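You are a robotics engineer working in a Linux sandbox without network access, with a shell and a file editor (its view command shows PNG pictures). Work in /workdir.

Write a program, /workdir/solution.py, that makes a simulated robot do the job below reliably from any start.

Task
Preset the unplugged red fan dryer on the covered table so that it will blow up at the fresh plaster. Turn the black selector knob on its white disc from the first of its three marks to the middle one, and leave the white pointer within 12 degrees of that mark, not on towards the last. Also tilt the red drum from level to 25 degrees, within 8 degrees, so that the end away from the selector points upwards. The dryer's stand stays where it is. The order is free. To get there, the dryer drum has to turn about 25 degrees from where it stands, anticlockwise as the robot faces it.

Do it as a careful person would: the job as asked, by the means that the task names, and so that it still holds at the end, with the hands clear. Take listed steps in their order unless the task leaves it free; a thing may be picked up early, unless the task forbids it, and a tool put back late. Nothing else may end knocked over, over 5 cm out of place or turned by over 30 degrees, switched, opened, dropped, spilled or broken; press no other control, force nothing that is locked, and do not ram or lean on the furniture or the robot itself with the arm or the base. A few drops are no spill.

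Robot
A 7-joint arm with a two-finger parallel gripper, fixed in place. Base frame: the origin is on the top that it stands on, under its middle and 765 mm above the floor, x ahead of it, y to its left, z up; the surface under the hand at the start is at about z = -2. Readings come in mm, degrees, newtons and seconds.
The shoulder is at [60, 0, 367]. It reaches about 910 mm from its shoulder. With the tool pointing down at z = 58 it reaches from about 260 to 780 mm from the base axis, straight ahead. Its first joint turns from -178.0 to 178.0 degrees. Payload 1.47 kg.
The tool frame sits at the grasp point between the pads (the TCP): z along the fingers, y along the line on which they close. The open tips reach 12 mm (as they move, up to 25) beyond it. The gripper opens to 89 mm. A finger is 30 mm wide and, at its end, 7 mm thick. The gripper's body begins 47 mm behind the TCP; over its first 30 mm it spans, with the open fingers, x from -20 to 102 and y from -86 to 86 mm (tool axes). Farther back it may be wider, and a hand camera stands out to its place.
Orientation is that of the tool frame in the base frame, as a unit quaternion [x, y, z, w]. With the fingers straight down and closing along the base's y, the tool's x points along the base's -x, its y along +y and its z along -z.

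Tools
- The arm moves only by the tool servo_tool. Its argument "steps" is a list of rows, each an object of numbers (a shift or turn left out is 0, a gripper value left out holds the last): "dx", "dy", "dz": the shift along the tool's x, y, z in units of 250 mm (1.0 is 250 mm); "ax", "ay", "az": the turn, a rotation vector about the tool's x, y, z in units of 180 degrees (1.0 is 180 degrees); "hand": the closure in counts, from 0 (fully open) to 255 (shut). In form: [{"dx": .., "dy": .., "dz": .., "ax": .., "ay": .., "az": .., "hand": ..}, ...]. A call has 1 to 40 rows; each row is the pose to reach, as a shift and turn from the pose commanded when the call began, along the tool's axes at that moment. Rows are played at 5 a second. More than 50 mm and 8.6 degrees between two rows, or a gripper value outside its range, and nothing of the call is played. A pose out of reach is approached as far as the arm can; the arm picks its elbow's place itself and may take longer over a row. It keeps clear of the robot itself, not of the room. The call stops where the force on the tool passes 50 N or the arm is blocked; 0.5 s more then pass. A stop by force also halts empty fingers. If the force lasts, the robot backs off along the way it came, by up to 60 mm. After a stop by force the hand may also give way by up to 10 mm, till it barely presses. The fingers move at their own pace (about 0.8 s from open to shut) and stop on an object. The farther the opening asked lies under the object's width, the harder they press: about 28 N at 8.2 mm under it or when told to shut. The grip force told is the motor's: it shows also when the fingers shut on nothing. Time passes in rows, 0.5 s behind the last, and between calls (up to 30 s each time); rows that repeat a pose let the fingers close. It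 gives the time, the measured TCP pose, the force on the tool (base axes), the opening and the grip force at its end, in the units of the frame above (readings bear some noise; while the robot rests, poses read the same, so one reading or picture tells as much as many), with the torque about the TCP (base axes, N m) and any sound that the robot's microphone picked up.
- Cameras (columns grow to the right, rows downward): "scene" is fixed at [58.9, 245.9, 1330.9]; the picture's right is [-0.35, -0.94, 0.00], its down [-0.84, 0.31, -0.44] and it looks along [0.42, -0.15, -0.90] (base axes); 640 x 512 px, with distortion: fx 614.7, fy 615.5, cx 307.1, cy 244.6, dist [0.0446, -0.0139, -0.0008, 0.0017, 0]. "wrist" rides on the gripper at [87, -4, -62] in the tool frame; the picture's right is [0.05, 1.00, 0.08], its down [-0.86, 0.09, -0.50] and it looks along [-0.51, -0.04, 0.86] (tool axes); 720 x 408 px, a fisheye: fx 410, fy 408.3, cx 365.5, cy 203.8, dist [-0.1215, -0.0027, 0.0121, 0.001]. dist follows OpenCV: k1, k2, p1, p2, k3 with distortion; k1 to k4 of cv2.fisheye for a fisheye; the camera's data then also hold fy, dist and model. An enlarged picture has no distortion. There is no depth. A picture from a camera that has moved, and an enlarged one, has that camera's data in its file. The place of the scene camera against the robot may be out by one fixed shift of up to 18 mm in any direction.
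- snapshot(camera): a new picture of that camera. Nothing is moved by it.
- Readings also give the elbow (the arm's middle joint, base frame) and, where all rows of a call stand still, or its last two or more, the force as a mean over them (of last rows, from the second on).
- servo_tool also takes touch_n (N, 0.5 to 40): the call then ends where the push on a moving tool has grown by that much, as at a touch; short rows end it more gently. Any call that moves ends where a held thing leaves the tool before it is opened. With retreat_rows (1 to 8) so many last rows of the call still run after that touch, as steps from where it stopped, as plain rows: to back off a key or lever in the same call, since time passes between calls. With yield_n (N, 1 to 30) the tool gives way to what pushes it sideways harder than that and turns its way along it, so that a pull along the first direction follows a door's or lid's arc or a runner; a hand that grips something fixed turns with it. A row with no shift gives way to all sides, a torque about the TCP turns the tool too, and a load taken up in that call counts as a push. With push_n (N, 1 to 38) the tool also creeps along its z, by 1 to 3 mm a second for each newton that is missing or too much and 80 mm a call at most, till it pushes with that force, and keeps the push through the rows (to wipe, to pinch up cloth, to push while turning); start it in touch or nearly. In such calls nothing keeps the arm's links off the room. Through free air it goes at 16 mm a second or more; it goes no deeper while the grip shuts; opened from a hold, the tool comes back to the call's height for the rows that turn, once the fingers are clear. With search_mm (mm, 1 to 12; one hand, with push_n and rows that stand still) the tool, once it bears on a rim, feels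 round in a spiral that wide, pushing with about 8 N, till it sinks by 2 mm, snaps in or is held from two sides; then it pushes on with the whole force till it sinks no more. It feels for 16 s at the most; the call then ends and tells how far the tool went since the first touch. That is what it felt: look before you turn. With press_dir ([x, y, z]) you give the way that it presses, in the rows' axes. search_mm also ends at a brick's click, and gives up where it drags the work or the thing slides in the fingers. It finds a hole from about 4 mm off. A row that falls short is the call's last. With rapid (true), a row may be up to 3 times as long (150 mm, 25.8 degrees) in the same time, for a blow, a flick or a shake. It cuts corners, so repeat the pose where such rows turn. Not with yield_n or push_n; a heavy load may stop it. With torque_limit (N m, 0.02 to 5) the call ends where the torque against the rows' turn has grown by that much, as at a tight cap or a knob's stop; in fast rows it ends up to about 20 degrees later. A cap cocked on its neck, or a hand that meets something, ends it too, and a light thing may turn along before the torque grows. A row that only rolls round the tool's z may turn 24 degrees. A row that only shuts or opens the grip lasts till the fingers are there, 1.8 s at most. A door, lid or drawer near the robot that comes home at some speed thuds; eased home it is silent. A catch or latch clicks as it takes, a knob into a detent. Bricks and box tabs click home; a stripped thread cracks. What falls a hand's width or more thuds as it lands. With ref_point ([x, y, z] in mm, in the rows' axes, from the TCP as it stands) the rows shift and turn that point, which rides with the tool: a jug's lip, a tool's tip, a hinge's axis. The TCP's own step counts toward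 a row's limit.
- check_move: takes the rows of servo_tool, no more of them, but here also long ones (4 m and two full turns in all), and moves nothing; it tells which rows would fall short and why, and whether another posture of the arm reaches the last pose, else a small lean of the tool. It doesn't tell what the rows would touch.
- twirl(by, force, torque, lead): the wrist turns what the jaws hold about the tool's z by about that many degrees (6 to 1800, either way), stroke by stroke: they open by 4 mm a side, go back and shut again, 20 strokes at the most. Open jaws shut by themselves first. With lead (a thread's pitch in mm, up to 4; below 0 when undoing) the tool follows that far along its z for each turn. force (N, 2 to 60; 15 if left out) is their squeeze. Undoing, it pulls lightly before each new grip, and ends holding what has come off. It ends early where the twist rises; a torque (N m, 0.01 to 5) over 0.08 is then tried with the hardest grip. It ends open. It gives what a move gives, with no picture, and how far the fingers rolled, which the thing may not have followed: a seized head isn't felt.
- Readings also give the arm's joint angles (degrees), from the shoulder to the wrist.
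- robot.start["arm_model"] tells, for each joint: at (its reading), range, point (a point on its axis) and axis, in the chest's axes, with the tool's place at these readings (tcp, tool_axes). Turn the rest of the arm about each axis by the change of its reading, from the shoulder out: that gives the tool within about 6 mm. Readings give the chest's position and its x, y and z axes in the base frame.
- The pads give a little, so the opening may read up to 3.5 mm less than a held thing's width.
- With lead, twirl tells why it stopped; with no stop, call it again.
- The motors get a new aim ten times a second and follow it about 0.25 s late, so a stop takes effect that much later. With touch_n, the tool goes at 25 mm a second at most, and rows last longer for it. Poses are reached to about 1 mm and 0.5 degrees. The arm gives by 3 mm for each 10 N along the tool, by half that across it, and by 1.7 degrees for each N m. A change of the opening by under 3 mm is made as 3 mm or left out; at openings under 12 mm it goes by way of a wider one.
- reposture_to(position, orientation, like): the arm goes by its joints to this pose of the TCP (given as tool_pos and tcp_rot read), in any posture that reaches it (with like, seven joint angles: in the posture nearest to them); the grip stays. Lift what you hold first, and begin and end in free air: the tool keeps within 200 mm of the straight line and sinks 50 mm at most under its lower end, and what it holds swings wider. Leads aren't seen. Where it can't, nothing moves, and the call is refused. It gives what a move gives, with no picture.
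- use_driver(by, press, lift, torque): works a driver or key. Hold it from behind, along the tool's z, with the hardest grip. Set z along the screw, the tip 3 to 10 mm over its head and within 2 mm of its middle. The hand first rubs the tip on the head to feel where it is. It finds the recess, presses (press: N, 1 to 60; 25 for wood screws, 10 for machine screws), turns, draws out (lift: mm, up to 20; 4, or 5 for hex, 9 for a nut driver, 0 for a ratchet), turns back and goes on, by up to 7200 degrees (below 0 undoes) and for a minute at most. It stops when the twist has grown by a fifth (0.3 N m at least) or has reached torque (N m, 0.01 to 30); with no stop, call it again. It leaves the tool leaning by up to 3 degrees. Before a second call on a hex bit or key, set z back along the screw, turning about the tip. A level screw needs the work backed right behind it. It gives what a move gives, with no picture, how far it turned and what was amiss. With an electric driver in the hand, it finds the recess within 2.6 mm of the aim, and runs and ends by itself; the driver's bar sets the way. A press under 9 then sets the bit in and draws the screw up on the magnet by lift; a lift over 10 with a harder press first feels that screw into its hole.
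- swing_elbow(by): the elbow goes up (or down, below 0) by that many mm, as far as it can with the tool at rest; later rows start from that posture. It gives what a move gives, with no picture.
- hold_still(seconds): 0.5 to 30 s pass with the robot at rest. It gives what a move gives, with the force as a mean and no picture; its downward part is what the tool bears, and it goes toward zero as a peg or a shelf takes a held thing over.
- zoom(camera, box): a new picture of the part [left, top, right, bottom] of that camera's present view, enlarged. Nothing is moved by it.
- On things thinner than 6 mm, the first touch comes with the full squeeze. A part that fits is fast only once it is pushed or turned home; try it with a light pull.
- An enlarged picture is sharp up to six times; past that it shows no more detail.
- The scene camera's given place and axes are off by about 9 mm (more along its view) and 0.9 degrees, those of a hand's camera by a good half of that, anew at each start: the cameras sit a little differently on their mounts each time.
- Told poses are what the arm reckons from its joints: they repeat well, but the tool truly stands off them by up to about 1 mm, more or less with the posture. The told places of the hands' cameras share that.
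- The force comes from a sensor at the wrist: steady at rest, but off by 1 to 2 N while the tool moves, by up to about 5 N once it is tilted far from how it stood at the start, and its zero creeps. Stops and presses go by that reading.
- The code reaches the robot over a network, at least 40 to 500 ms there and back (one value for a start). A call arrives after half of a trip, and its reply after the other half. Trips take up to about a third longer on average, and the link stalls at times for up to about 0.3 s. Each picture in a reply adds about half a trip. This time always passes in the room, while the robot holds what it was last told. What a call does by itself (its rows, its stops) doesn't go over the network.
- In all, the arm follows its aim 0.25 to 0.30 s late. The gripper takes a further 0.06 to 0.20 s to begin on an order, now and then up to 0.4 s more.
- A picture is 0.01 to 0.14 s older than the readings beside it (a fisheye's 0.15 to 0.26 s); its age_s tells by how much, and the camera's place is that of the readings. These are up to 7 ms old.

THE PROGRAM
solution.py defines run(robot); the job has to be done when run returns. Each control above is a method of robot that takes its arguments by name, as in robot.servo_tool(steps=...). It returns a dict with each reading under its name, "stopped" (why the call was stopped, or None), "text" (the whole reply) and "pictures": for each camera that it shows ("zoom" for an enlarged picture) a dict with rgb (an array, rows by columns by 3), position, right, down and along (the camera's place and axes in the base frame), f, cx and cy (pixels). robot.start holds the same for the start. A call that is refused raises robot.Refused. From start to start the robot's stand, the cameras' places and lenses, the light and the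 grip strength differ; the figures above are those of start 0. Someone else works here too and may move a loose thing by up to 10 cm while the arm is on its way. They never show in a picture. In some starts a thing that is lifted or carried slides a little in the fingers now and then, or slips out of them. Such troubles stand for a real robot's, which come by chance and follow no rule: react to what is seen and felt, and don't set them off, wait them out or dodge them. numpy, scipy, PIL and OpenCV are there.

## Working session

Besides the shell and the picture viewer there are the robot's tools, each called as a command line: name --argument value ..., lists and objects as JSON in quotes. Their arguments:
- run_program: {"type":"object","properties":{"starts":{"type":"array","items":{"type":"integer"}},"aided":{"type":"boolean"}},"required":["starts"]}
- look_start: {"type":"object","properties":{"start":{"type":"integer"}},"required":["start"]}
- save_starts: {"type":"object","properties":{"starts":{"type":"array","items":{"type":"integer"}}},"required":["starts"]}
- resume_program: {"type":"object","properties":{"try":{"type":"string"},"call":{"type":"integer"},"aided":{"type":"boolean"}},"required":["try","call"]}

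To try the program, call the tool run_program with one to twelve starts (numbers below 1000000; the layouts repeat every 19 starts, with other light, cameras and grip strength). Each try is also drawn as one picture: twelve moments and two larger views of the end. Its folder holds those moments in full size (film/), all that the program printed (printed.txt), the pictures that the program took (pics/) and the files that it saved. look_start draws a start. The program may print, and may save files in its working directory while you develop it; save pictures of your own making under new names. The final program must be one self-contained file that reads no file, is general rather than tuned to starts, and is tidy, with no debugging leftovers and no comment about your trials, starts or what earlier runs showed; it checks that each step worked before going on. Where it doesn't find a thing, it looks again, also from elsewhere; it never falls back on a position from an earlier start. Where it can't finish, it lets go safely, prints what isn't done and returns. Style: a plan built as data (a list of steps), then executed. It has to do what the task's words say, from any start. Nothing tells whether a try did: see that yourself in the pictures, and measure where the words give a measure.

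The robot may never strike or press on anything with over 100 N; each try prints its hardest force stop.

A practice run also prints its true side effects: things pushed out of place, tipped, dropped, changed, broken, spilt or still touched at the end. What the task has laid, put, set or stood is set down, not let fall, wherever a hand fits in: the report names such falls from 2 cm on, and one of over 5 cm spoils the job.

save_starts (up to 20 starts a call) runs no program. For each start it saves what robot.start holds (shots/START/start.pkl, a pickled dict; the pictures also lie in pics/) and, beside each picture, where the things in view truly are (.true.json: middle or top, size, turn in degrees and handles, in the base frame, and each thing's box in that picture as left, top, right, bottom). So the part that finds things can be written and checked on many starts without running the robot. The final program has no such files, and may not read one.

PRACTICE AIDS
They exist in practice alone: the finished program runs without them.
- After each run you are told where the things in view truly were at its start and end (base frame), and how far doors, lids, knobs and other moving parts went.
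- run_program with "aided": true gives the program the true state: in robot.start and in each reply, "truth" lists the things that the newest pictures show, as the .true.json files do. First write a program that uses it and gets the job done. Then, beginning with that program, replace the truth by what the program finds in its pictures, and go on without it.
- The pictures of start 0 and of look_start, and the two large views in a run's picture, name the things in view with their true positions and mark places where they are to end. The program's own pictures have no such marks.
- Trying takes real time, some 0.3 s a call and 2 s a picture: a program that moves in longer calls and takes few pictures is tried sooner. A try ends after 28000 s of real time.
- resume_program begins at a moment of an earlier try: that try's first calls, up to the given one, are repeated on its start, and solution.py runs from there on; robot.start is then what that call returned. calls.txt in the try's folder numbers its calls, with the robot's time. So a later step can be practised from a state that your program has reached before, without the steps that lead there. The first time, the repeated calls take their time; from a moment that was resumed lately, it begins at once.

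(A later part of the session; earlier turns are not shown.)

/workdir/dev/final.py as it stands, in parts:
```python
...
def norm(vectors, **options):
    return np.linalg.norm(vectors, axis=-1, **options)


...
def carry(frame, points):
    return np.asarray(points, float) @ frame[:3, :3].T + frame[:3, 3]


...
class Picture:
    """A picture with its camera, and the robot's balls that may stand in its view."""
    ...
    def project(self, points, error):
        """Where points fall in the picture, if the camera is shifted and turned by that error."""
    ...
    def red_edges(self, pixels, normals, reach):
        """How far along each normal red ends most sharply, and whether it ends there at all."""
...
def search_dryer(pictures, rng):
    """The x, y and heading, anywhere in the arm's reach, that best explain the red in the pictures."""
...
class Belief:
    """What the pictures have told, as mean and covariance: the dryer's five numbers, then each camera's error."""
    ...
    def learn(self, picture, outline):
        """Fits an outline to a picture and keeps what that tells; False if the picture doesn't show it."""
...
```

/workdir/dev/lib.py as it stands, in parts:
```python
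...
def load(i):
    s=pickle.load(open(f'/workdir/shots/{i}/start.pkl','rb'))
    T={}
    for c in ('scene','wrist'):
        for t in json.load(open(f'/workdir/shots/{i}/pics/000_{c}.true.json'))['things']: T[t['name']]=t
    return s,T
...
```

```bash
cd /workdir && sed -n 400,800p dev/final.py
```

```text
class Belief:
    """What the pictures have told, as mean and covariance: the dryer's five numbers, then each camera's error."""

    ERROR = {"scene": np.s_[5:11], "wrist": np.s_[11:17]}

    def __init__(self, x, y, heading, tilt, rng):
        self.rng = rng
        self.mean = np.r_[x, y, PIVOT_HEIGHT, heading, tilt, np.zeros(12)]
        self.cov = np.diag(np.r_[20, 20, 8, 5, 5, MOUNT_DOUBT["scene"], MOUNT_DOUBT["wrist"]] ** 2)

    @property
    def dryer(self):
        return Dryer(*self.mean[:5])

    @property
    def doubt(self):
        return np.sqrt(np.diag(self.cov)[:3].max())

    def expect_tilt(self, tilt):
        self.cov[4, :] = self.cov[:, 4] = 0
        self.mean[4], self.cov[4, 4] = tilt, 6**2

    def learn(self, picture, outline):
        """Fits an outline to a picture and keeps what that tells; False if the picture doesn't show it."""
        starts = [np.zeros(23), *self.rng.normal(0, 1.2, (7, 23))]
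        share, state, cov = max((self.fit(picture, outline, start) for start in starts), key=lambda fit: fit[0])
        if share < 0.5:
            return False
        self.mean, self.cov = state[:17], cov[:17, :17]
        picture.error = state[self.ERROR[picture.camera]] + state[17:]
        return True

    def fit(self, picture, outline, pull):
        """Draws the outline on to the picture's edges. The pull is the change of the state, in units of its doubt."""
        prior = np.r_[self.mean, np.zeros(6)]
        root = block_diag(np.linalg.cholesky(self.cov), np.diag(PICTURE_DOUBT))

        def place(state, part, points):
            return carry(getattr(Dryer(*state[:5]), part), points)

        def draw(state, shape):
            return picture.project(place(state, *shape), state[self.ERROR[picture.camera]] + state[17:])

        for width in (4, 2.5, 1.2, 0.4, 0.1, 0, 0):
            state = prior + root @ pull
            shape = outline(Dryer(*state[:5]), picture.position)
            pixels = draw(state, shape)
            normals = (np.roll(pixels, -1, 0) - np.roll(pixels, 1, 0))[:, ::-1] * (1, -1)
            normals /= norm(normals, keepdims=True) + 1e-9
            slope = np.transpose([((draw(state + way / 100, shape) - pixels) * normals).sum(1) * 100 for way in root.T])
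            reach = np.minimum(width * norm(slope), 250) + 4
            offsets, found = picture.red_edges(pixels, normals, reach)
            step = np.zeros(len(state))
            for scale in np.geomspace(reach / 2, 0.5 + reach / 8, 10):
                weights = found / (2 * scale * (1 + ((offsets - slope @ step) / scale) ** 2)) ** 2
                certainty = np.eye(len(state)) + slope.T * weights @ slope
                step = np.linalg.solve(certainty, slope.T @ (weights * offsets) - pull)
            pull = pull + step
        agreeing = found & (abs(offsets) < 2)
        in_view = picture.holds(pixels) & ~picture.meets_robot(place(state, *shape) - picture.position)
        share = agreeing.sum() / max(80, (agreeing | in_view).sum()) if norm(pull) < 6 else 0
        return share, prior + root @ pull, root @ np.linalg.inv(certainty) @ root.T


def from_above(picture, dryer, height):
    """The selector as seen from straight above, true at that height over the disc: x, y and whiteness."""
    x, y = np.mgrid[-40:40.1:0.25, -40:40.1:0.25]
    points = carry(dryer.stand, DISC + np.dstack([x, y, np.full(x.shape, height)]))
    return x, y, sample(picture.whiteness, picture.project(points, picture.error))


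def thin_parts(image, kind, size):
    return cv2.morphologyEx(image, kind, cv2.getStructuringElement(cv2.MORPH_ELLIPSE, (size, size)))


def read_middle_mark(picture, dryer):
    """The azimuth of the middle one of the three printed marks, or None."""
    x, y, image = from_above(picture, dryer, 0)
    ring = abs(np.hypot(x, y) - 30) < 8.5
    ink = ring & (thin_parts(image, cv2.MORPH_BLACKHAT, 11) > 0.3 * np.percentile(image[ring], 75))
    angles, marks = azimuth_of(x[ink], y[ink]), []
    for _ in range(3):
        near = abs(angles[:, None] - np.arange(-90, 270)) < 22
        word = near[:, near.sum(0).argmax()]
        if word.sum() < 200:
            return None
        marks.append(angles[word].mean())
        angles = angles[~word]
    return np.median(marks) if abs(np.median(marks) - np.mean(marks)) < 5 else None


def read_pointer(picture, dryer):
    """The azimuth of the white strip on the knob's ridge, or None."""
    x, y, image = from_above(picture, dryer, RIDGE_HEIGHT)
    white = thin_parts(image, cv2.MORPH_TOPHAT, 21) * (np.hypot(x, y) < 20)
    labels, count = ndimage.label(white > 0.5 * white.max())
    for label in range(1, count + 1):
        points = np.c_[x[labels == label], y[labels == label]]
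        if len(points) > 200:
            middle = points.mean(0)
            _, (length, width), (along, across) = np.linalg.svd(points - middle, full_matrices=False)
            if length > 3 * width and abs(middle @ along) > 6 and abs(middle @ across) < 3:
                return azimuth_of(*along * np.sign(middle @ along))
    return None


# ---------------------------------------------------------------- acting

class Job:
    """The robot at work on the dryer."""

    def __init__(self, robot):
        self.robot, self.now = robot, robot.start
        self.rng = np.random.default_rng(0)
        self.arm = Arm(robot.start, self.rng)
        self.belief = self.mark = self.pointer = None

    @property
    def dryer(self):
        return self.belief.dryer

    @property
    def tool(self):
        return pose(self.now["tool_pos"], Rotation.from_quat(self.now["tcp_rot"]).as_matrix())

    @property
    def joints(self):
        return np.radians(self.now["joint angles"])

    def note(self, reply):
        self.now = reply
        if reply["stopped"]:
            raise Trouble(f"the move was stopped ({reply['stopped']})")

    def glide(self, poses, touch=8):
        """Takes the tool slowly through the poses, stopping at a push of that many newtons."""
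        for first in range(0, len(poses), 40):
            gaps = [gap(self.tool, target) for target in poses[first:first + 40]]
            rows = [dict(zip(("dx", "dy", "dz", "ax", "ay", "az"), np.r_[shift / 250, spin / 180].tolist()))
                    for shift, spin in gaps]
            self.note(self.robot.servo_tool(steps=rows, touch_n=touch))

    def set_fingers(self, closure):
        self.note(self.robot.servo_tool(steps=[{"hand": closure}] * 4))

    def check_grip(self, width):
        if abs(self.now["gripper_width"] - width) > 3.5:
            raise Trouble(f"the fingers are {self.now['gripper_width']} mm apart instead of {width} mm")

    def hop(self, posture):
        """One short move by the joints; False if it is refused or the arm ends in another posture."""
        tool = self.arm.links(posture[None])[0, 6] @ self.arm.tool
        try:
            self.note(self.robot.reposture_to(position=tool[:3, 3].tolist(), like=np.degrees(posture).tolist(),
                                              orientation=Rotation.from_matrix(tool[:3, :3]).as_quat().tolist()))
        except self.robot.Refused:
            self.arm.self_margin += 6
            return False
        planned, reached = self.arm.balls(np.array([posture, self.joints]))
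        return norm(planned - reached).max() < 40

    def travel(self, path):
        """Goes round the dryer to the path's first pose, in a posture that has room for the rest of it."""
        for _ in range(6):
            goal = self.arm.posture_for(path, self.joints, self.dryer)
            if self.arm.room(goal[None], self.dryer)[0, [0, 3]].min() < 20:
                break
            way = self.arm.route(self.joints, goal, self.dryer, margin=45 + 2 * self.belief.doubt)
            hops = [posture for a, b in zip(way, way[1:]) for posture in span(a, b, 0.5)[1:]]
            if all(map(self.hop, hops)) and self.arm.room_along(path, self.joints[None], self.dryer)[0, 0] > 3:
                return
        raise NoWay("the arm has no room there")

    def picture(self, camera, data=None):
        data = data or self.robot.snapshot(camera=camera)["pictures"][camera]
        return Picture(data, camera, self.arm.balls(self.joints[None])[0], self.arm.radii)

    def hand_picture(self):
        self.note(self.robot.hold_still(seconds=0.5))
        return self.picture("wrist")

    def look_at_drum(self):
        return self.belief.learn(self.hand_picture(), drum_outline)

    def look_at_disc(self):
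        """An enlarged picture in which the disc has been found, or None."""
        wide, disc = self.hand_picture(), carry(self.dryer.stand, DISC)
        middle = wide.project(disc, self.belief.mean[Belief.ERROR["wrist"]])
        if not wide.holds(middle):
            return None
        half = wide.focal * (DISC_RADIUS + 15 + 3 * self.belief.doubt) / norm(disc - wide.position)
        box = np.clip([middle - half, middle + half], 0, wide.size).astype(int).ravel().tolist()
        close = self.picture("wrist", self.robot.zoom(camera="wrist", box=box)["pictures"]["zoom"])
        return close if self.belief.learn(close, disc_outline) else None

    def look_at_selector(self):
        picture = self.look_at_disc()
        readings = picture and (read_middle_mark(picture, self.dryer), read_pointer(picture, self.dryer))
        if not readings or None in readings:
            return False
        self.mark, self.pointer = readings
        return True

    def inspect(self, point, views, look):
        """Looks at a point of the stand from one view after another, until a look succeeds."""
        for view in views:
            try:
                self.travel([self.dryer.view(point, *view)])
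            except NoWay:
                continue
            if look():
                return
            if not self.belief.learn(self.picture("scene"), drum_outline) and not self.look_at_drum():
                break
        raise Lost("the pictures don't show the dryer as expected")

    def search(self):
        """Finds the dryer roughly, wherever it stands, in fresh pictures of both cameras."""
        pictures = [self.picture("scene"), self.hand_picture()]
        belief = Belief(*search_dryer(pictures, self.rng), self.dryer.tilt if self.belief else 0, self.rng)
        if not any([belief.learn(picture, drum_outline) for picture in pictures]):
            return False
        self.belief = Belief(*belief.mean[[0, 1, 3, 4]], self.rng)
        return True

    def change_lookout(self, side):
        """Takes the hand higher and a little aside, so that both cameras see something else."""
        if self.belief:
            self.travel([self.dryer.view(np.zeros(3), *DRUM_VIEWS[side > 0])])
        else:
            aside = pose(40 * Z) @ swing(self.arm.points[0], Z, 15 * side) @ self.tool
            self.glide(line(self.tool, aside @ pose(rotation=turn(Z, 30 * side))))

    def raise_hand(self):
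        self.glide(line(self.tool, pose((-20, 0, 70)) @ self.tool))
        self.set_fingers(OPEN)

    def hand_is_high(self):
        return self.tool[2, 3] > PIVOT_HEIGHT + HANDLE[2] + 35

    def survey(self):
        sides = [1, -2, 3]
        while not self.search():
            if not sides:
                raise Trouble("the dryer is nowhere to be seen")
            self.change_lookout(sides.pop(0))
        self.inspect(np.zeros(3), DRUM_VIEWS, self.look_at_drum)
        if self.pointer is None or abs(self.pointer - self.mark) > POINTER_SLACK:
            self.inspect(DISC, DISC_FRONT_VIEWS, self.look_at_disc)
            self.inspect(DISC, DISC_SIDE_VIEWS, self.look_at_selector)

    def place_is_known(self):
        return self.belief.doubt < 7

    def turn_knob(self):
        """The hand comes and goes on the robot's side of the knob, and swings round it with open fingers."""
        entry, leave = np.clip([self.pointer, self.mark], 135, 160)
        stroke = span(self.pointer, self.mark, 3)
        self.travel([self.dryer.knob_grip(entry, 50), *map(self.dryer.knob_grip, [entry, *stroke[::3], self.mark])])
        if not self.look_at_disc():
            raise Lost("the selector isn't in front of the hand")
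        grip = self.dryer.knob_grip
        try:
            self.glide(line(self.tool, grip(entry)) + [grip(a) for a in span(entry, self.pointer, 4)], touch=6)
            self.set_fingers(SHUT)
            self.check_grip(RIDGE_WIDTH)
            self.glide([grip(azimuth) for azimuth in stroke], touch=30)
        finally:
            self.set_fingers(OPEN)
            at = azimuth_of(*(self.dryer.stand[:3, :3].T @ -self.tool[:3, 2])[:2])
            leave = max(leave, at)
            arc = [swing(carry(self.dryer.stand, DISC), Z, angle) @ self.tool for angle in span(0, leave - at, 4)]
            self.glide(arc + line(arc[-1], grip(leave, 50)))

    def pointer_is_on_mark(self):
        self.inspect(DISC, DISC_SIDE_VIEWS, self.look_at_selector)
        print(f"The pointer is {abs(self.pointer - self.mark):.1f} degrees from the middle mark.")
        return abs(self.pointer - self.mark) <= POINTER_SLACK

    def tilt_drum(self):
        grip = self.dryer.handle_grip
        self.travel([grip(self.dryer.tilt, 80), *map(grip, span(self.dryer.tilt, TILT_GOAL, 5)), grip(TILT_GOAL, 70)])
        if not self.look_at_drum():
            raise Lost("the drum isn't in front of the hand")
        grip = self.dryer.handle_grip
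        try:
            self.glide(line(self.tool, grip(self.dryer.tilt)), touch=6)
            self.set_fingers(SHUT)
            self.check_grip(HANDLE_WIDTH)
            self.glide([grip(tilt) for tilt in span(self.dryer.tilt, TILT_GOAL, 2)], touch=40)
            self.glide([grip(TILT_GOAL)] * 2, touch=40)  # makes up for the arm's give
        finally:
            self.set_fingers(OPEN)
            _, y, z = within(self.dryer.stand, self.tool[:3, 3])
            self.belief.expect_tilt(np.degrees(np.arctan2(y, z)))
            self.glide(line(self.tool, grip(self.dryer.tilt, 70)))

    def drum_is_tilted(self):
        self.inspect(np.zeros(3), TILTED_DRUM_VIEWS, self.look_at_drum)
        print(f"The drum is tilted by {self.dryer.tilt:.1f} degrees.")
        return abs(self.dryer.tilt - TILT_GOAL) <= TILT_SLACK

    def carry_out(self, step):
        """Does a step until its check passes, a few times at most; a dryer that has moved is found anew."""
        lost = False
        for _ in range(4):
            try:
                if lost and step.action is not Job.survey:
                    self.survey()
                    lost = False
                step.action(self)
                if step.check(self):
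                    return True
            except (Trouble, self.robot.Refused) as trouble:
                print(f"While trying to {step.name}: {trouble}.")
                lost = lost or isinstance(trouble, Lost)
        return False


Step = namedtuple("Step", "name action check")

# The knob comes first, since the tilted drum hangs lower over it.
PLAN = [
    Step("raise the hand over the dryer", Job.raise_hand, Job.hand_is_high),
    Step("find the dryer and read its selector", Job.survey, Job.place_is_known),
    Step("turn the knob to the middle mark", Job.turn_knob, Job.pointer_is_on_mark),
    Step("tilt the drum up", Job.tilt_drum, Job.drum_is_tilted),
]


def run(robot):
    job = Job(robot)
    for number, step in enumerate(PLAN):
        if not job.carry_out(step):
            print("Not done:", "; ".join(rest.name for rest in PLAN[number:]))
            return
    print("Done: the selector is on its middle mark, the drum is tilted up and the hand is clear.")
```

run_program --starts '[105,106,107,108,109,110,111,112,113]'

```text
start 105: the program ran to its end; ended at 82 s after 51 calls; force stops 0; side effects: none; picture: runs/021_start105/film.png
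truly, at the start (base frame, mm): dryer dial middle [459.0, -105.0, 132.0], turned to 0.0 degrees (shut 0.0, open 140.0); dryer drum middle [435.0, -245.0, 417.0], turned to 0.0 degrees (shut 0.0, open 40.0)
truly, at the end (base frame, mm): dryer dial middle [459.0, -105.0, 132.0], turned to 69.9 degrees (shut 0.0, open 140.0); dryer drum middle [435.0, -245.0, 417.0], turned to 25.2 degrees (shut 0.0, open 40.0)
truly, parts that move: dryer dial turns from 0 (shut) to 140 (open) degrees: 0 at the start, 0 to 69.9 on the way, 69.9 at the end; dryer drum turns from 0 (shut) to 40 (open) degrees: 0 at the start, 0 to 25.2 on the way, 25.2 at the end; dryer fan turns from 0 (shut) to 360 (open) degrees: -0 at the start, -0 to -0 on the way, -0 at the end
The pointer is 0.7 degrees from the middle mark.
The drum is tilted by 25.3 degrees.
Done: the selector is on its middle mark, the drum is tilted up and the hand is clear.
r85 r80 r87 i95 i95 i81 i96 r92 r90 | room [27.  53.8 56.5] F open/shut [0.5, 8.9] [([459.6, -105.0, 129.6], 9.4, 0.6), ('', 15.6, 1.9)] [] cpu 7

start 106: the program ran to its end; ended at 98 s after 64 calls; force stops 0; side effects: none; picture: runs/021_start106/film.png
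truly, at the start (base frame, mm): dryer dial middle [525.0, 28.0, 129.0], turned to 0.0 degrees (shut 0.0, open 140.0); dryer drum middle [512.0, -114.0, 414.0], turned to 0.0 degrees (shut 0.0, open 40.0)
truly, at the end (base frame, mm): dryer dial middle [525.0, 28.0, 129.0], turned to 69.3 degrees (shut 0.0, open 140.0); dryer drum middle [512.0, -114.0, 414.0], turned to 24.6 degrees (shut 0.0, open 40.0)
truly, parts that move: dryer dial turns from 0 (shut) to 140 (open) degrees: 0 at the start, 0 to 69.3 on the way, 69.3 at the end; dryer drum turns from 0 (shut) to 40 (open) degrees: 0 at the start, 0 to 24.6 on the way, 24.6 at the end; dryer fan turns from 0 (shut) to 360 (open) degrees: -0 at the start, -0 to -0 on the way, 0 at the end
The pointer is 1.0 degrees from the middle mark.
The drum is tilted by 24.7 degrees.
Done: the selector is on its middle mark, the drum is tilted up and the hand is clear.
r86 r91 r90 i95 i95 i81 i95 r93 r94 | room [44.6 28.1 57.3] F open/shut [2.1, 8.3] [([523.9, 27.4, 128.5], 9.1, 2.2), ('', 15.6, 3.5)] [] cpu 8

start 107: the program ran to its end; ended at 98 s after 65 calls; force stops 0; side effects: none; picture: runs/021_start107/film.png
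truly, at the start (base frame, mm): dryer dial middle [392.0, 294.0, 130.0], turned to 0.0 degrees (shut 0.0, open 140.0); dryer drum middle [478.0, 181.0, 416.0], turned to 0.0 degrees (shut 0.0, open 40.0)
truly, at the end (base frame, mm): dryer dial middle [392.0, 294.0, 130.0], turned to 69.2 degrees (shut 0.0, open 140.0); dryer drum middle [478.0, 181.0, 416.0], turned to 25.8 degrees (shut 0.0, open 40.0); dryer fan middle [479.0, 190.0, 411.0], turned to 0.0 degrees (shut 0.0, open 360.0)
truly, parts that move: dryer dial turns from 0 (shut) to 140 (open) degrees: 0 at the start, 0 to 69.2 on the way, 69.2 at the end; dryer drum turns from 0 (shut) to 40 (open) degrees: 0 at the start, 0 to 25.8 on the way, 25.8 at the end; dryer fan turns from 0 (shut) to 360 (open) degrees: -0 at the start, -0 to -0 on the way, 0 at the end
The pointer is 0.7 degrees from the middle mark.
The drum is tilted by 25.7 degrees.
Done: the selector is on its middle mark, the drum is tilted up and the hand is clear.
r100 r87 r89 i95 i95 i75 i95 r95 r93 | room [31.7 37.5 55.5] F open/shut [1.5, 9.5] [([393.3, 296.4, 128.2], 8.8, 2.2), ('', 15.7, 0.9)] [] cpu 8

start 108: the program ran to its end; ended at 103 s after 56 calls; force stops 0; side effects: none; picture: runs/021_start108/film.png
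truly, at the start (base frame, mm): dryer dial middle [338.0, -325.0, 125.0], turned to 0.0 degrees (shut 0.0, open 140.0); dryer drum middle [236.0, -424.0, 411.0], turned to 0.0 degrees (shut 0.0, open 40.0)
truly, at the end (base frame, mm): dryer dial middle [338.0, -325.0, 125.0], turned to 69.3 degrees (shut 0.0, open 140.0); dryer drum middle [236.0, -424.0, 411.0], turned to 25.0 degrees (shut 0.0, open 40.0)
truly, parts that move: dryer dial turns from 0 (shut) to 140 (open) degrees: 0 at the start, 0 to 69.5 on the way, 69.3 at the end; dryer drum turns from 0 (shut) to 40 (open) degrees: 0 at the start, 0 to 25 on the way, 25 at the end; dryer fan turns from 0 (shut) to 360 (open) degrees: -0 at the start, -0 to -0 on the way, -0 at the end
The pointer is 0.9 degrees from the middle mark.
The drum is tilted by 25.1 degrees.
Done: the selector is on its middle mark, the drum is tilted up and the hand is clear.
r96 r72 r91 i95 i96 i81 i95 r87 r95 | room [61.1 40.8 45.5] F open/shut [0.8, 7.0] [([338.4, -325.7, 124.9], 9.1, 1.7), ('', 15.6, 1.1)] [] cpu 7

start 109: the program ran to its end; ended at 90 s after 54 calls; force stops 0; side effects: none; picture: runs/021_start109/film.png
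truly, at the start (base frame, mm): dryer dial middle [550.0, -40.0, 127.0], turned to 0.0 degrees (shut 0.0, open 140.0); dryer drum middle [531.0, -181.0, 412.0], turned to 0.0 degrees (shut 0.0, open 40.0); dryer fan middle [538.0, -174.0, 412.0], turned to -0.0 degrees (shut 0.0, open 360.0)
truly, at the end (base frame, mm): dryer dial middle [550.0, -40.0, 127.0], turned to 69.8 degrees (shut 0.0, open 140.0); dryer drum middle [531.0, -181.0, 412.0], turned to 24.9 degrees (shut 0.0, open 40.0)
truly, parts that move: dryer dial turns from 0 (shut) to 140 (open) degrees: 0 at the start, 0 to 69.8 on the way, 69.8 at the end; dryer drum turns from 0 (shut) to 40 (open) degrees: 0 at the start, 0 to 24.9 on the way, 24.9 at the end; dryer fan turns from 0 (shut) to 360 (open) degrees: -0 at the start, -0 to -0 on the way, 0 at the end
The pointer is 0.9 degrees from the middle mark.
The drum is tilted by 25.0 degrees.
Done: the selector is on its middle mark, the drum is tilted up and the hand is clear.
r80 r88 r90 i95 i95 i80 i95 r90 r90 | room [52.3 47.1 52.5] F open/shut [2.6, 8.3] [([550.8, -40.5, 126.1], 9.3, 2.6), ('', 15.5, 2.3)] [] cpu 7

start 110: the program ran to its end; ended at 110 s after 56 calls; force stops 0; side effects: none; picture: runs/021_start110/film.png
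truly, at the start (base frame, mm): dryer dial middle [338.0, 340.0, 128.0], turned to 0.0 degrees (shut 0.0, open 140.0); dryer drum middle [439.0, 240.0, 414.0], turned to 0.0 degrees (shut 0.0, open 40.0)
truly, at the end (base frame, mm): dryer dial middle [338.0, 340.0, 128.0], turned to 68.7 degrees (shut 0.0, open 140.0); dryer drum middle [439.0, 241.0, 414.0], turned to 25.3 degrees (shut 0.0, open 40.0)
truly, parts that move: dryer dial turns from 0 (shut) to 140 (open) degrees: 0 at the start, 0 to 68.7 on the way, 68.7 at the end; dryer drum turns from 0 (shut) to 40 (open) degrees: 0 at the start, 0 to 25.3 on the way, 25.3 at the end; dryer fan turns from 0 (shut) to 360 (open) degrees: -0 at the start, -0 to -0 on the way, -0 at the end
The pointer is 1.5 degrees from the middle mark.
The drum is tilted by 25.3 degrees.
Done: the selector is on its middle mark, the drum is tilted up and the hand is clear.
r79 r82 r89 i95 i96 i80 i95 r91 r90 | room [28.3 38.5 57.5] F open/shut [0.9, 9.7] [([338.2, 338.5, 125.7], 8.8, 2.3), ('', 15.6, 2.8)] [] cpu 7

start 111: the program ran to its end; ended at 97 s after 62 calls; force stops 0; side effects: none; picture: runs/021_start111/film.png
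truly, at the start (base frame, mm): dryer dial middle [417.0, 268.0, 128.0], turned to 0.0 degrees (shut 0.0, open 140.0); dryer drum middle [498.0, 151.0, 413.0], turned to 0.0 degrees (shut 0.0, open 40.0)
truly, at the end (base frame, mm): dryer dial middle [417.0, 268.0, 128.0], turned to 68.9 degrees (shut 0.0, open 140.0); dryer drum middle [498.0, 152.0, 413.0], turned to 25.5 degrees (shut 0.0, open 40.0)
truly, parts that move: dryer dial turns from 0 (shut) to 140 (open) degrees: 0 at the start, 0 to 68.9 on the way, 68.9 at the end; dryer drum turns from 0 (shut) to 40 (open) degrees: 0 at the start, 0 to 25.5 on the way, 25.5 at the end; dryer fan turns from 0 (shut) to 360 (open) degrees: -0 at the start, -0 to -0 on the way, -0 at the end
The pointer is 1.1 degrees from the middle mark.
The drum is tilted by 25.6 degrees.
Done: the selector is on its middle mark, the drum is tilted up and the hand is clear.
r80 r89 r88 i95 i96 i77 i95 r93 r90 | room [31.6 40.1 50.2] F open/shut [0.9, 8.3] [([418.5, 268.9, 124.5], 8.9, 2.2), ('', 15.6, 2.8)] [] cpu 8

start 112: the program ran to its end; ended at 100 s after 65 calls; force stops 0; side effects: none; picture: runs/021_start112/film.png
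truly, at the start (base frame, mm): dryer dial middle [452.0, 338.0, 127.0], turned to 0.0 degrees (shut 0.0, open 140.0); dryer drum middle [534.0, 221.0, 412.0], turned to 0.0 degrees (shut 0.0, open 40.0); dryer fan middle [534.0, 231.0, 412.0], turned to -0.0 degrees (shut 0.0, open 360.0)
truly, at the end (base frame, mm): dryer dial middle [452.0, 338.0, 127.0], turned to 69.0 degrees (shut 0.0, open 140.0); dryer drum middle [534.0, 222.0, 412.0], turned to 24.8 degrees (shut 0.0, open 40.0)
truly, parts that move: dryer dial turns from 0 (shut) to 140 (open) degrees: 0 at the start, 0 to 69 on the way, 69 at the end; dryer drum turns from 0 (shut) to 40 (open) degrees: 0 at the start, 0 to 24.8 on the way, 24.8 at the end; dryer fan turns from 0 (shut) to 360 (open) degrees: -0 at the start, -0 to -0 on the way, -0 at the end
The pointer is 0.8 degrees from the middle mark.
The drum is tilted by 24.8 degrees.
Done: the selector is on its middle mark, the drum is tilted up and the hand is clear.
r86 r71 r90 i95 i96 i55 i95 r95 r94 | room [34.3 32.7 54.5] F open/shut [0.6, 9.4] [([451.8, 337.7, 129.3], 8.8, 2.6), ('', 15.5, 2.8)] [('astray', 40.8, [171.0, 72.0, 198.0, 75.0], [14.0, -0.0, 49.0, 88.0, -20.0, 76.0, -49.0])] cpu 8

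start 113: the program ran to its end; ended at 101 s after 65 calls; force stops 0; side effects: none; picture: runs/021_start113/film.png
truly, at the start (base frame, mm): dryer dial middle [388.0, 288.0, 129.0], turned to 0.0 degrees (shut 0.0, open 140.0); dryer drum middle [476.0, 177.0, 414.0], turned to 0.0 degrees (shut 0.0, open 40.0)
truly, at the end (base frame, mm): dryer dial middle [388.0, 288.0, 129.0], turned to 69.4 degrees (shut 0.0, open 140.0); dryer drum middle [476.0, 177.0, 414.0], turned to 24.7 degrees (shut 0.0, open 40.0)
truly, parts that move: dryer dial turns from 0 (shut) to 140 (open) degrees: 0 at the start, 0 to 69.4 on the way, 69.4 at the end; dryer drum turns from 0 (shut) to 40 (open) degrees: 0 at the start, 0 to 24.7 on the way, 24.7 at the end; dryer fan turns from 0 (shut) to 360 (open) degrees: -0 at the start, -0 to -0 on the way, -0 at the end
The pointer is 0.8 degrees from the middle mark.
The drum is tilted by 24.9 degrees.
Done: the selector is on its middle mark, the drum is tilted up and the hand is clear.
r96 r72 r88 i95 i95 i62 i96 r69 r80 | room [29.6 37.8 54.8] F open/shut [5.9, 11.4] [([388.1, 288.6, 128.2], 8.7, 7.6), ('', 15.5, 1.4)] [] cpu 8
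```

```bash
cd /workdir && ls runs/021_start112/pics runs/021_start113/pics | head -100; cat runs/021_start113/calls.txt | cut -c1-260
```

```text
runs/021_start112/pics:
000_scene.json
000_scene.png
000_wrist.json
000_wrist.png
004_scene.json
004_scene.png
006_wrist.json
006_wrist.png
022_wrist.json
022_wrist.png
028_wrist.json
028_wrist.png
029_zoom.json
029_zoom.png
034_wrist.json
034_wrist.png
035_zoom.json
035_zoom.png
046_wrist.json
046_wrist.png
047_zoom.json
047_zoom.png
059_wrist.json
059_wrist.png
060_zoom.json
060_zoom.png
067_wrist.json
067_wrist.png
080_wrist.json
080_wrist.png

runs/021_start113/pics:
000_scene.json
000_scene.png
000_wrist.json
000_wrist.png
004_scene.json
004_scene.png
006_wrist.json
006_wrist.png
023_wrist.json
023_wrist.png
029_wrist.json
029_wrist.png
030_zoom.json
030_zoom.png
034_wrist.json
034_wrist.png
035_zoom.json
035_zoom.png
047_wrist.json
047_wrist.png
048_zoom.json
048_zoom.png
059_wrist.json
059_wrist.png
060_zoom.json
060_zoom.png
067_wrist.json
067_wrist.png
082_wrist.json
082_wrist.png
1 3.5 s servo_tool
2 5.3 s servo_tool
3 5.3 s snapshot
4 6.5 s hold_still
5 6.6 s snapshot
6 10.8 s reposture_to
7 12.3 s reposture_to
8 13.6 s reposture_to
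9 15.0 s reposture_to
10 16.3 s reposture_to
11 17.6 s reposture_to
12 18.9 s reposture_to
13 20.3 s reposture_to
14 21.6 s reposture_to
15 22.9 s reposture_to
16 24.2 s reposture_to
17 25.4 s reposture_to
18 26.5 s hold_still
19 26.6 s snapshot
20 28.4 s reposture_to
21 29.7 s reposture_to
22 31.1 s reposture_to
23 32.1 s hold_still
24 32.2 s snapshot
25 32.4 s zoom
26 34.0 s reposture_to
27 35.1 s hold_still
28 35.2 s snapshot
29 35.3 s zoom
30 37.9 s reposture_to
31 39.1 s reposture_to
32 40.3 s reposture_to
33 41.6 s reposture_to
34 42.8 s reposture_to
35 43.9 s reposture_to
36 45.1 s reposture_to
37 46.3 s reposture_to
38 47.4 s hold_still
39 47.4 s snapshot
40 47.6 s zoom
41 50.9 s servo_tool
42 53.3 s servo_tool
43 58.9 s servo_tool
44 60.9 s servo_tool
45 66.0 s servo_tool
46 67.7 s reposture_to
47 68.8 s hold_still
48 68.9 s snapshot
49 69.1 s zoom
50 71.3 s reposture_to
51 73.3 s reposture_to
52 75.3 s reposture_to
53 76.4 s hold_still
54 76.5 s snapshot
55 81.3 s servo_tool
56 83.3 s servo_tool
57 87.6 s servo_tool
58 88.6 s servo_tool
59 91.0 s servo_tool
60 94.6 s servo_tool
61 96.8 s reposture_to
62 98.1 s reposture_to
63 99.4 s reposture_to
64 100.5 s hold_still
65 100.6 s snapshot
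```

View /workdir/runs/021_start113/film.png

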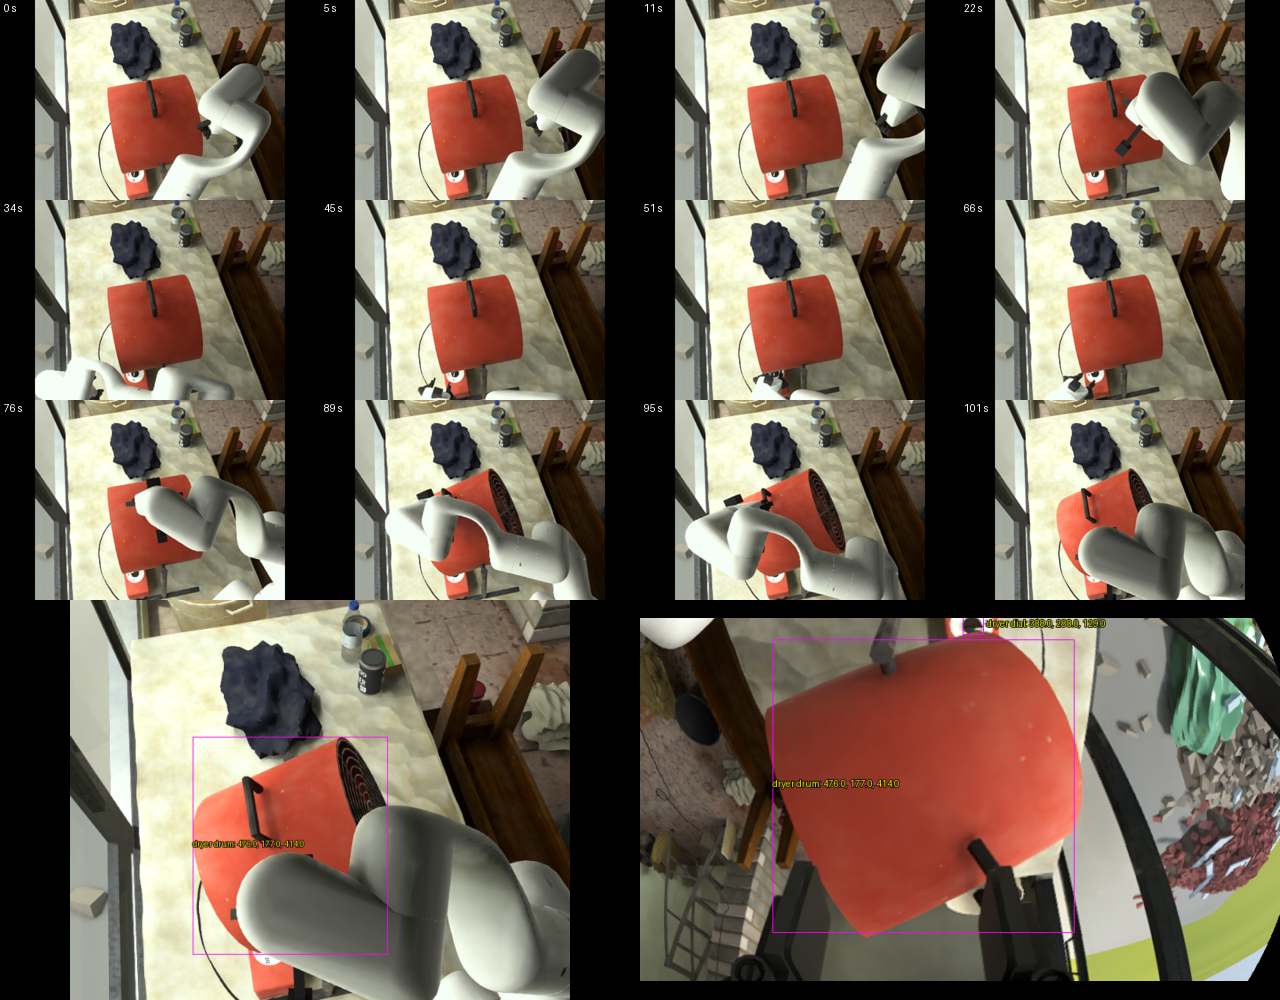

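```bash
cd /workdir && python3 -c "
from PIL import Image
import glob
fs=['runs/021_start112/pics/046_wrist.png','runs/021_start112/pics/047_zoom.png','runs/021_start113/pics/047_wrist.png','runs/021_start113/pics/048_zoom.png','runs/021_start113/pics/067_wrist.png','runs/021_start112/pics/067_wrist.png']
W=Image.new('RGB',(1440,1260))
for i,f in enumerate(fs):
    im=Image.open(f); print(im.size); im.thumbnail((720,420)); W.paste(im,(720*(i%2),420*(i//2)))
W.save('dev/a.png')"
```

```text
(720, 408)
(720, 720)
(720, 408)
(720, 720)
(720, 408)
(720, 408)
```

View /workdir/dev/a.png

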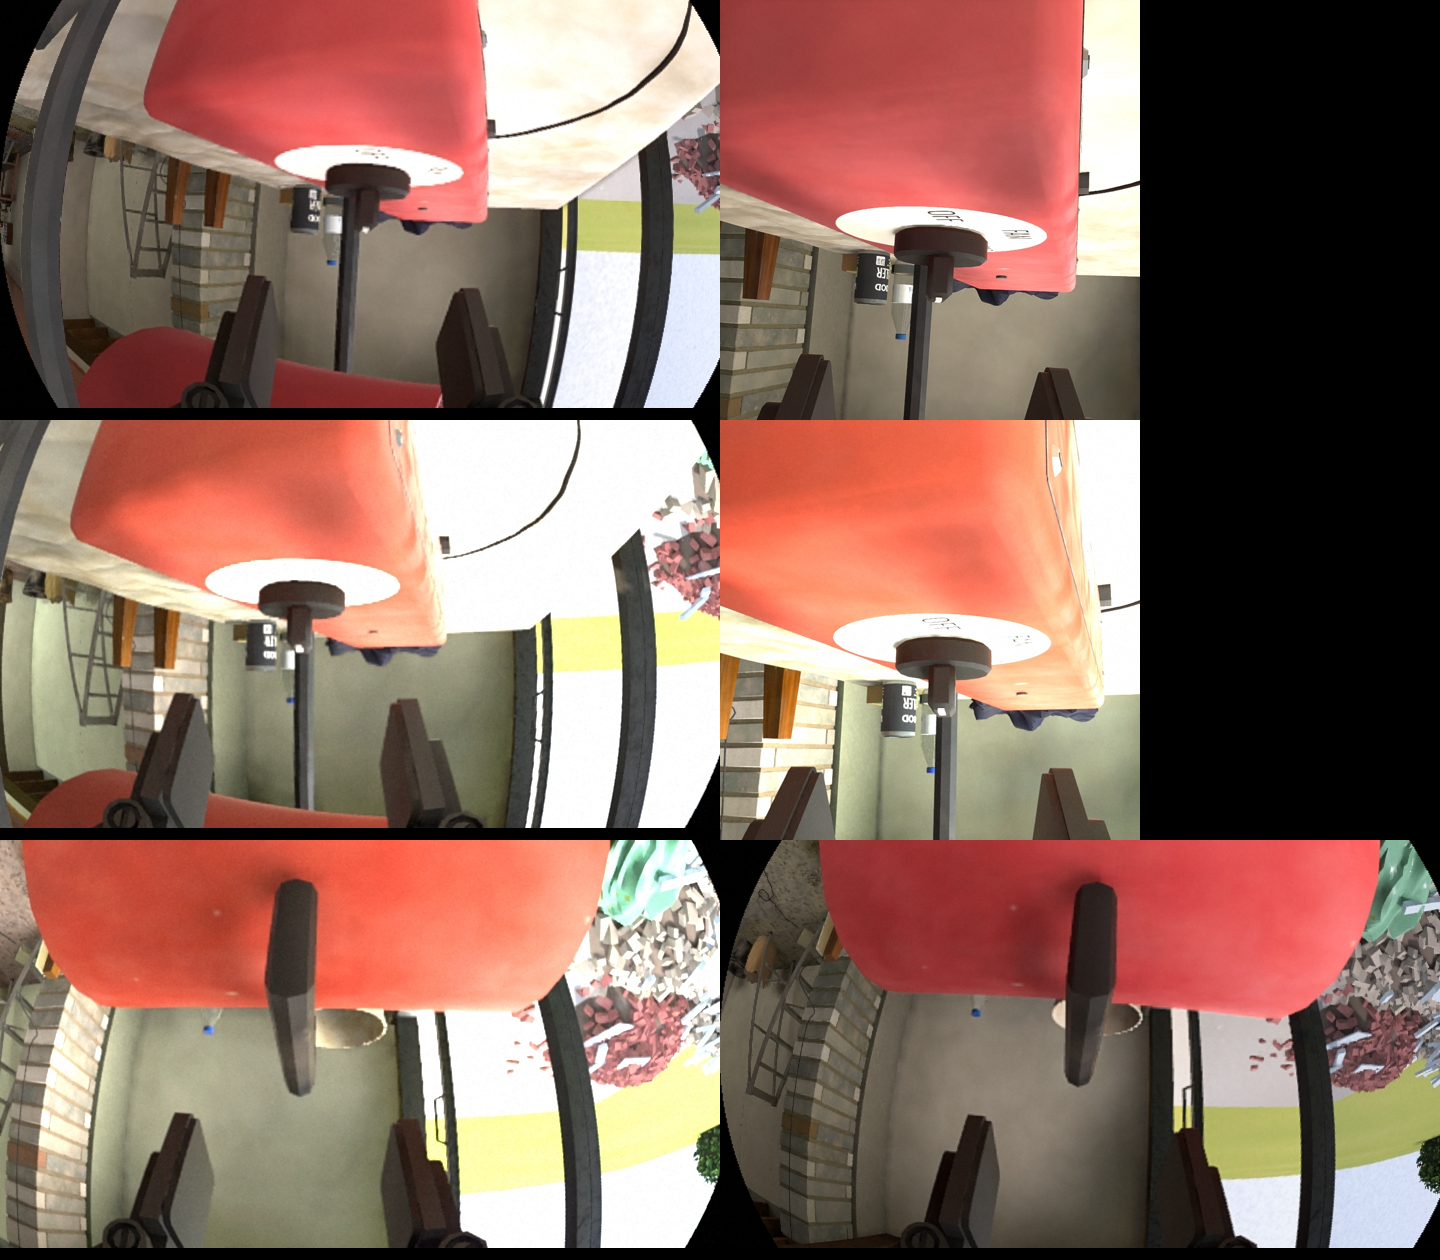

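```bash
cd /workdir && cat dev/v5.py | head -60; ls runs | tail -30; cat runs/021_start113/pics/048_zoom.json; ls runs/021_start113; cat runs/021_start113/printed.txt
```

```text
from fit import *
from lib import load,frame
import pickle,glob,time
np.set_printoptions(suppress=True,precision=1,linewidth=200)
C=pickle.load(open('coarse.pkl','rb'))
G=np.stack(np.meshgrid(*[np.arange(-40,40.1,.25)]*2),-1); RAD=np.linalg.norm(G,axis=-1); AZ=np.degrees(np.arctan2(G[...,1],G[...,0])); AZ=(AZ+90)%360-90
def plan(P,d,h):
    return sample(P.rgb.min(-1),P.project(carry(d.stand,DISC+np.dstack([G,np.full(RAD.shape,h)])),P.error))
K=cv2.getStructuringElement(cv2.MORPH_ELLIPSE,(21,21))
def marks(P,d):
    im=plan(P,d,0); white=np.percentile(im[RAD<38],75)
    ink=(cv2.morphologyEx(im,cv2.MORPH_BLACKHAT,cv2.getStructuringElement(cv2.MORPH_ELLIPSE,(11,11)))>.35*white)&(RAD>21)&(RAD<38.5)
    a=AZ[ink]; out=[]
    for _ in range(3):
        near=abs(a[:,None]-np.arange(-90,270))<22
        m=near[:,near.sum(0).argmax()]; out.append((a[m].mean(),m.sum())); a=a[~m]
    return np.array(sorted(out)).T,len(a),im,ink
def pointer(P,d,h=27):
    im=plan(P,d,h); white=np.percentile(im,90)
    top=cv2.morphologyEx(im,cv2.MORPH_TOPHAT,K)*(RAD<19)
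    lab,n=ndimage.label(top>.5*top.max()); m=lab==np.argmax(np.bincount(lab.ravel())[1:])+1
    p=G[m]; c=p.mean(0); _,s,v=np.linalg.svd(p-c,full_matrices=False); w=v[0]*np.sign(v[0]@c)
    return np.r_[np.degrees(np.arctan2(w[1],w[0])),c@w,c@[-w[1],w[0]],s*np.sqrt(12/len(p)),top.max()/white],im,m
ims=[]
for f in sorted(glob.glob('/workdir/runs/01[78]_*/data.pkl')):
    D=pickle.load(open(f,'rb')); k=int(f.split('start')[1].split('/')[0])
    B=Belief(); B.assume(list(range(5)),np.r_[C[k][0][:2],415,C[k][1],0],(20,20,8,5,3))
    B.match(Picture(D['start']['pictures']['scene'],'scene'),drum_outline); B.match(Picture(D['drum0']['wrist'],'wrist'),drum_outline)
    for t in 'ABD':
        P=Picture(D[t]['zoom'],'wrist'); B.match(P,disc_outline)
        m=marks(P,B.dryer); p=pointer(P,B.dryer)
        print(k,t,m[0][0],m[0][1].astype(int),m[1],p[0],160-[x['now'] for x in D[t]['truth'] if x['name']=='dryer dial'][0])
        if k in (9,42,68):
            for im,ms in (m[2:],p[1:]): i=np.dstack([im]*3).astype(np.uint8); i[ms]=(0,0,255); ims.append(i[::-1])
    B.assume([4],[20],[8]); r=B.match(Picture(D['drum1']['wrist'],'wrist'),drum_outline); print('   tilt',np.array([B.dryer.tilt,*r]),[x['now'] for x in D['drum1']['truth'] if x['name']=='dryer drum'])
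mont(ims,6,240)
018_start43
018_start51
018_start54
018_start58
018_start64
018_start68
018_start70
018_start74
019_start0
019_start53
019_start9
020_start100
020_start101
020_start102
020_start103
020_start104
020_start95
020_start96
020_start97
020_start98
020_start99
021_start105
021_start106
021_start107
021_start108
021_start109
021_start110
021_start111
021_start112
021_start113
{"position": [235.2, 352.6, 159.9], "right": [0.3001, 0.9539, -0.0083], "down": [0.157, -0.0407, 0.9867], "along": [0.9409, -0.2974, -0.162], "f": 759.1, "cx": 451.8, "cy": 441.8, "age_s": 0.171}calls.txt
film
film.png
pics
printed.txt
solution.py
The pointer is 0.8 degrees from the middle mark.
The drum is tilted by 24.9 degrees.
Done: the selector is on its middle mark, the drum is tilted up and the hand is clear.
r96 r72 r88 i95 i95 i62 i96 r69 r80 | room [29.6 37.8 54.8] F open/shut [5.9, 11.4] [([388.1, 288.6, 128.2], 8.7, 7.6), ('', 15.5, 1.4)] [] cpu 8
```

```bash
cd /workdir/dev && cat > r1.py <<'E'
import signal; signal.alarm(550)
import glob,json,pickle,os,sys
from PIL import Image
from final import *
np.set_printoptions(suppress=True,precision=1,linewidth=200)
def pic(f,g=None):
    d=json.load(open(f[:-3]+'json')); d['rgb']=np.array(Image.open(f).convert('RGB'))
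    if g: d['rgb']=g(d['rgb'])
    p=Picture(d,'scene' if 'scene' in f else 'wrist',np.array([[0,0,-5000.]]),np.array([1.])); p.rgb=d['rgb']; return p
def overlay(p,B,outline):
    sh=outline(B.dryer,p.position); px=p.project(carry(getattr(B.dryer,sh[0]),sh[1]),p.error)
    n=(np.roll(px,-1,0)-np.roll(px,1,0))[:,::-1]*(1,-1); n/=norm(n,keepdims=True)+1e-9
    o,f=p.red_edges(px,n,np.full(len(px),4.)); im=p.rgb.copy()
    for q,a,b in zip(px,o,f): cv2.circle(im,tuple(int(v) for v in q),2,(0,200,0) if b and abs(a)<2 else (0,0,255) if b else (0,255,255),-1)
    return im
if __name__=='__main__':
    out={}; ims=[]
    for r in sorted(glob.glob('../runs/019*')+glob.glob('../runs/02[01]*')):
        fs=sorted(glob.glob(r+'/pics/*.png'))[2:]
        P=[pic(f) for f in fs]; rng=np.random.default_rng(0)
        B=Belief(*search_dryer(P[:2],rng),0,rng); [B.learn(p,drum_outline) for p in P[:2]]
        out[r]=B.mean.copy()
        print(r,B.mean[:5],flush=True)
    pickle.dump(out,open('r1.pkl','wb'))
E
timeout 560 python3 r1.py
```

```text
../runs/019_start0 [468.3 156.7 416.9   0.6   0.2]
../runs/019_start53 [435.8 244.7 414.6   6.3  -0.2]
../runs/019_start9 [405.5 359.1 411.2   5.   -0.7]
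../runs/020_start100 [472.5 146.1 412.4  -2.1   0.1]
../runs/020_start101 [538.   56.5 415.8  -5.7  -0. ]
../runs/020_start102 [ 524.2 -161.8  417.5  -48.2    0.3]
../runs/020_start103 [489.4 107.1 415.3  -3.7   0.3]
../runs/020_start104 [415.6 336.2 413.5   5.1  -0.2]
../runs/020_start95 [466.4 161.9 414.6   0.4   0.4]
../runs/020_start96 [ 432.7 -240.7  416.6  -49.5    0.2]
../runs/020_start97 [493.9 199.1 406.9   6.7  -0.2]
../runs/020_start98 [496.3 252.5 412.2   1.1  -0.3]
../runs/020_start99 [486.6 309.3 421.2   6.8   0.5]
../runs/021_start105 [ 429.7 -247.2  415.8  -49.6   -0.1]
../runs/021_start106 [ 506.6 -113.5  421.2  -44.7   -0. ]
../runs/021_start107 [478.4 182.3 415.   -2.4   0.4]
../runs/021_start108 [ 245.5 -427.8  409.   -84.9    0.3]
../runs/021_start109 [ 536.2 -177.6  414.6  -47.3    0.1]
../runs/021_start110 [435.7 241.2 412.    6.8   0.1]
../runs/021_start111 [496.9 156.3 412.5  -4.8   0.5]
../runs/021_start112 [531.1 222.2 412.4  -4.2   0.2]
../runs/021_start113 [477.1 175.3 413.7  -0.7   0.2]
```

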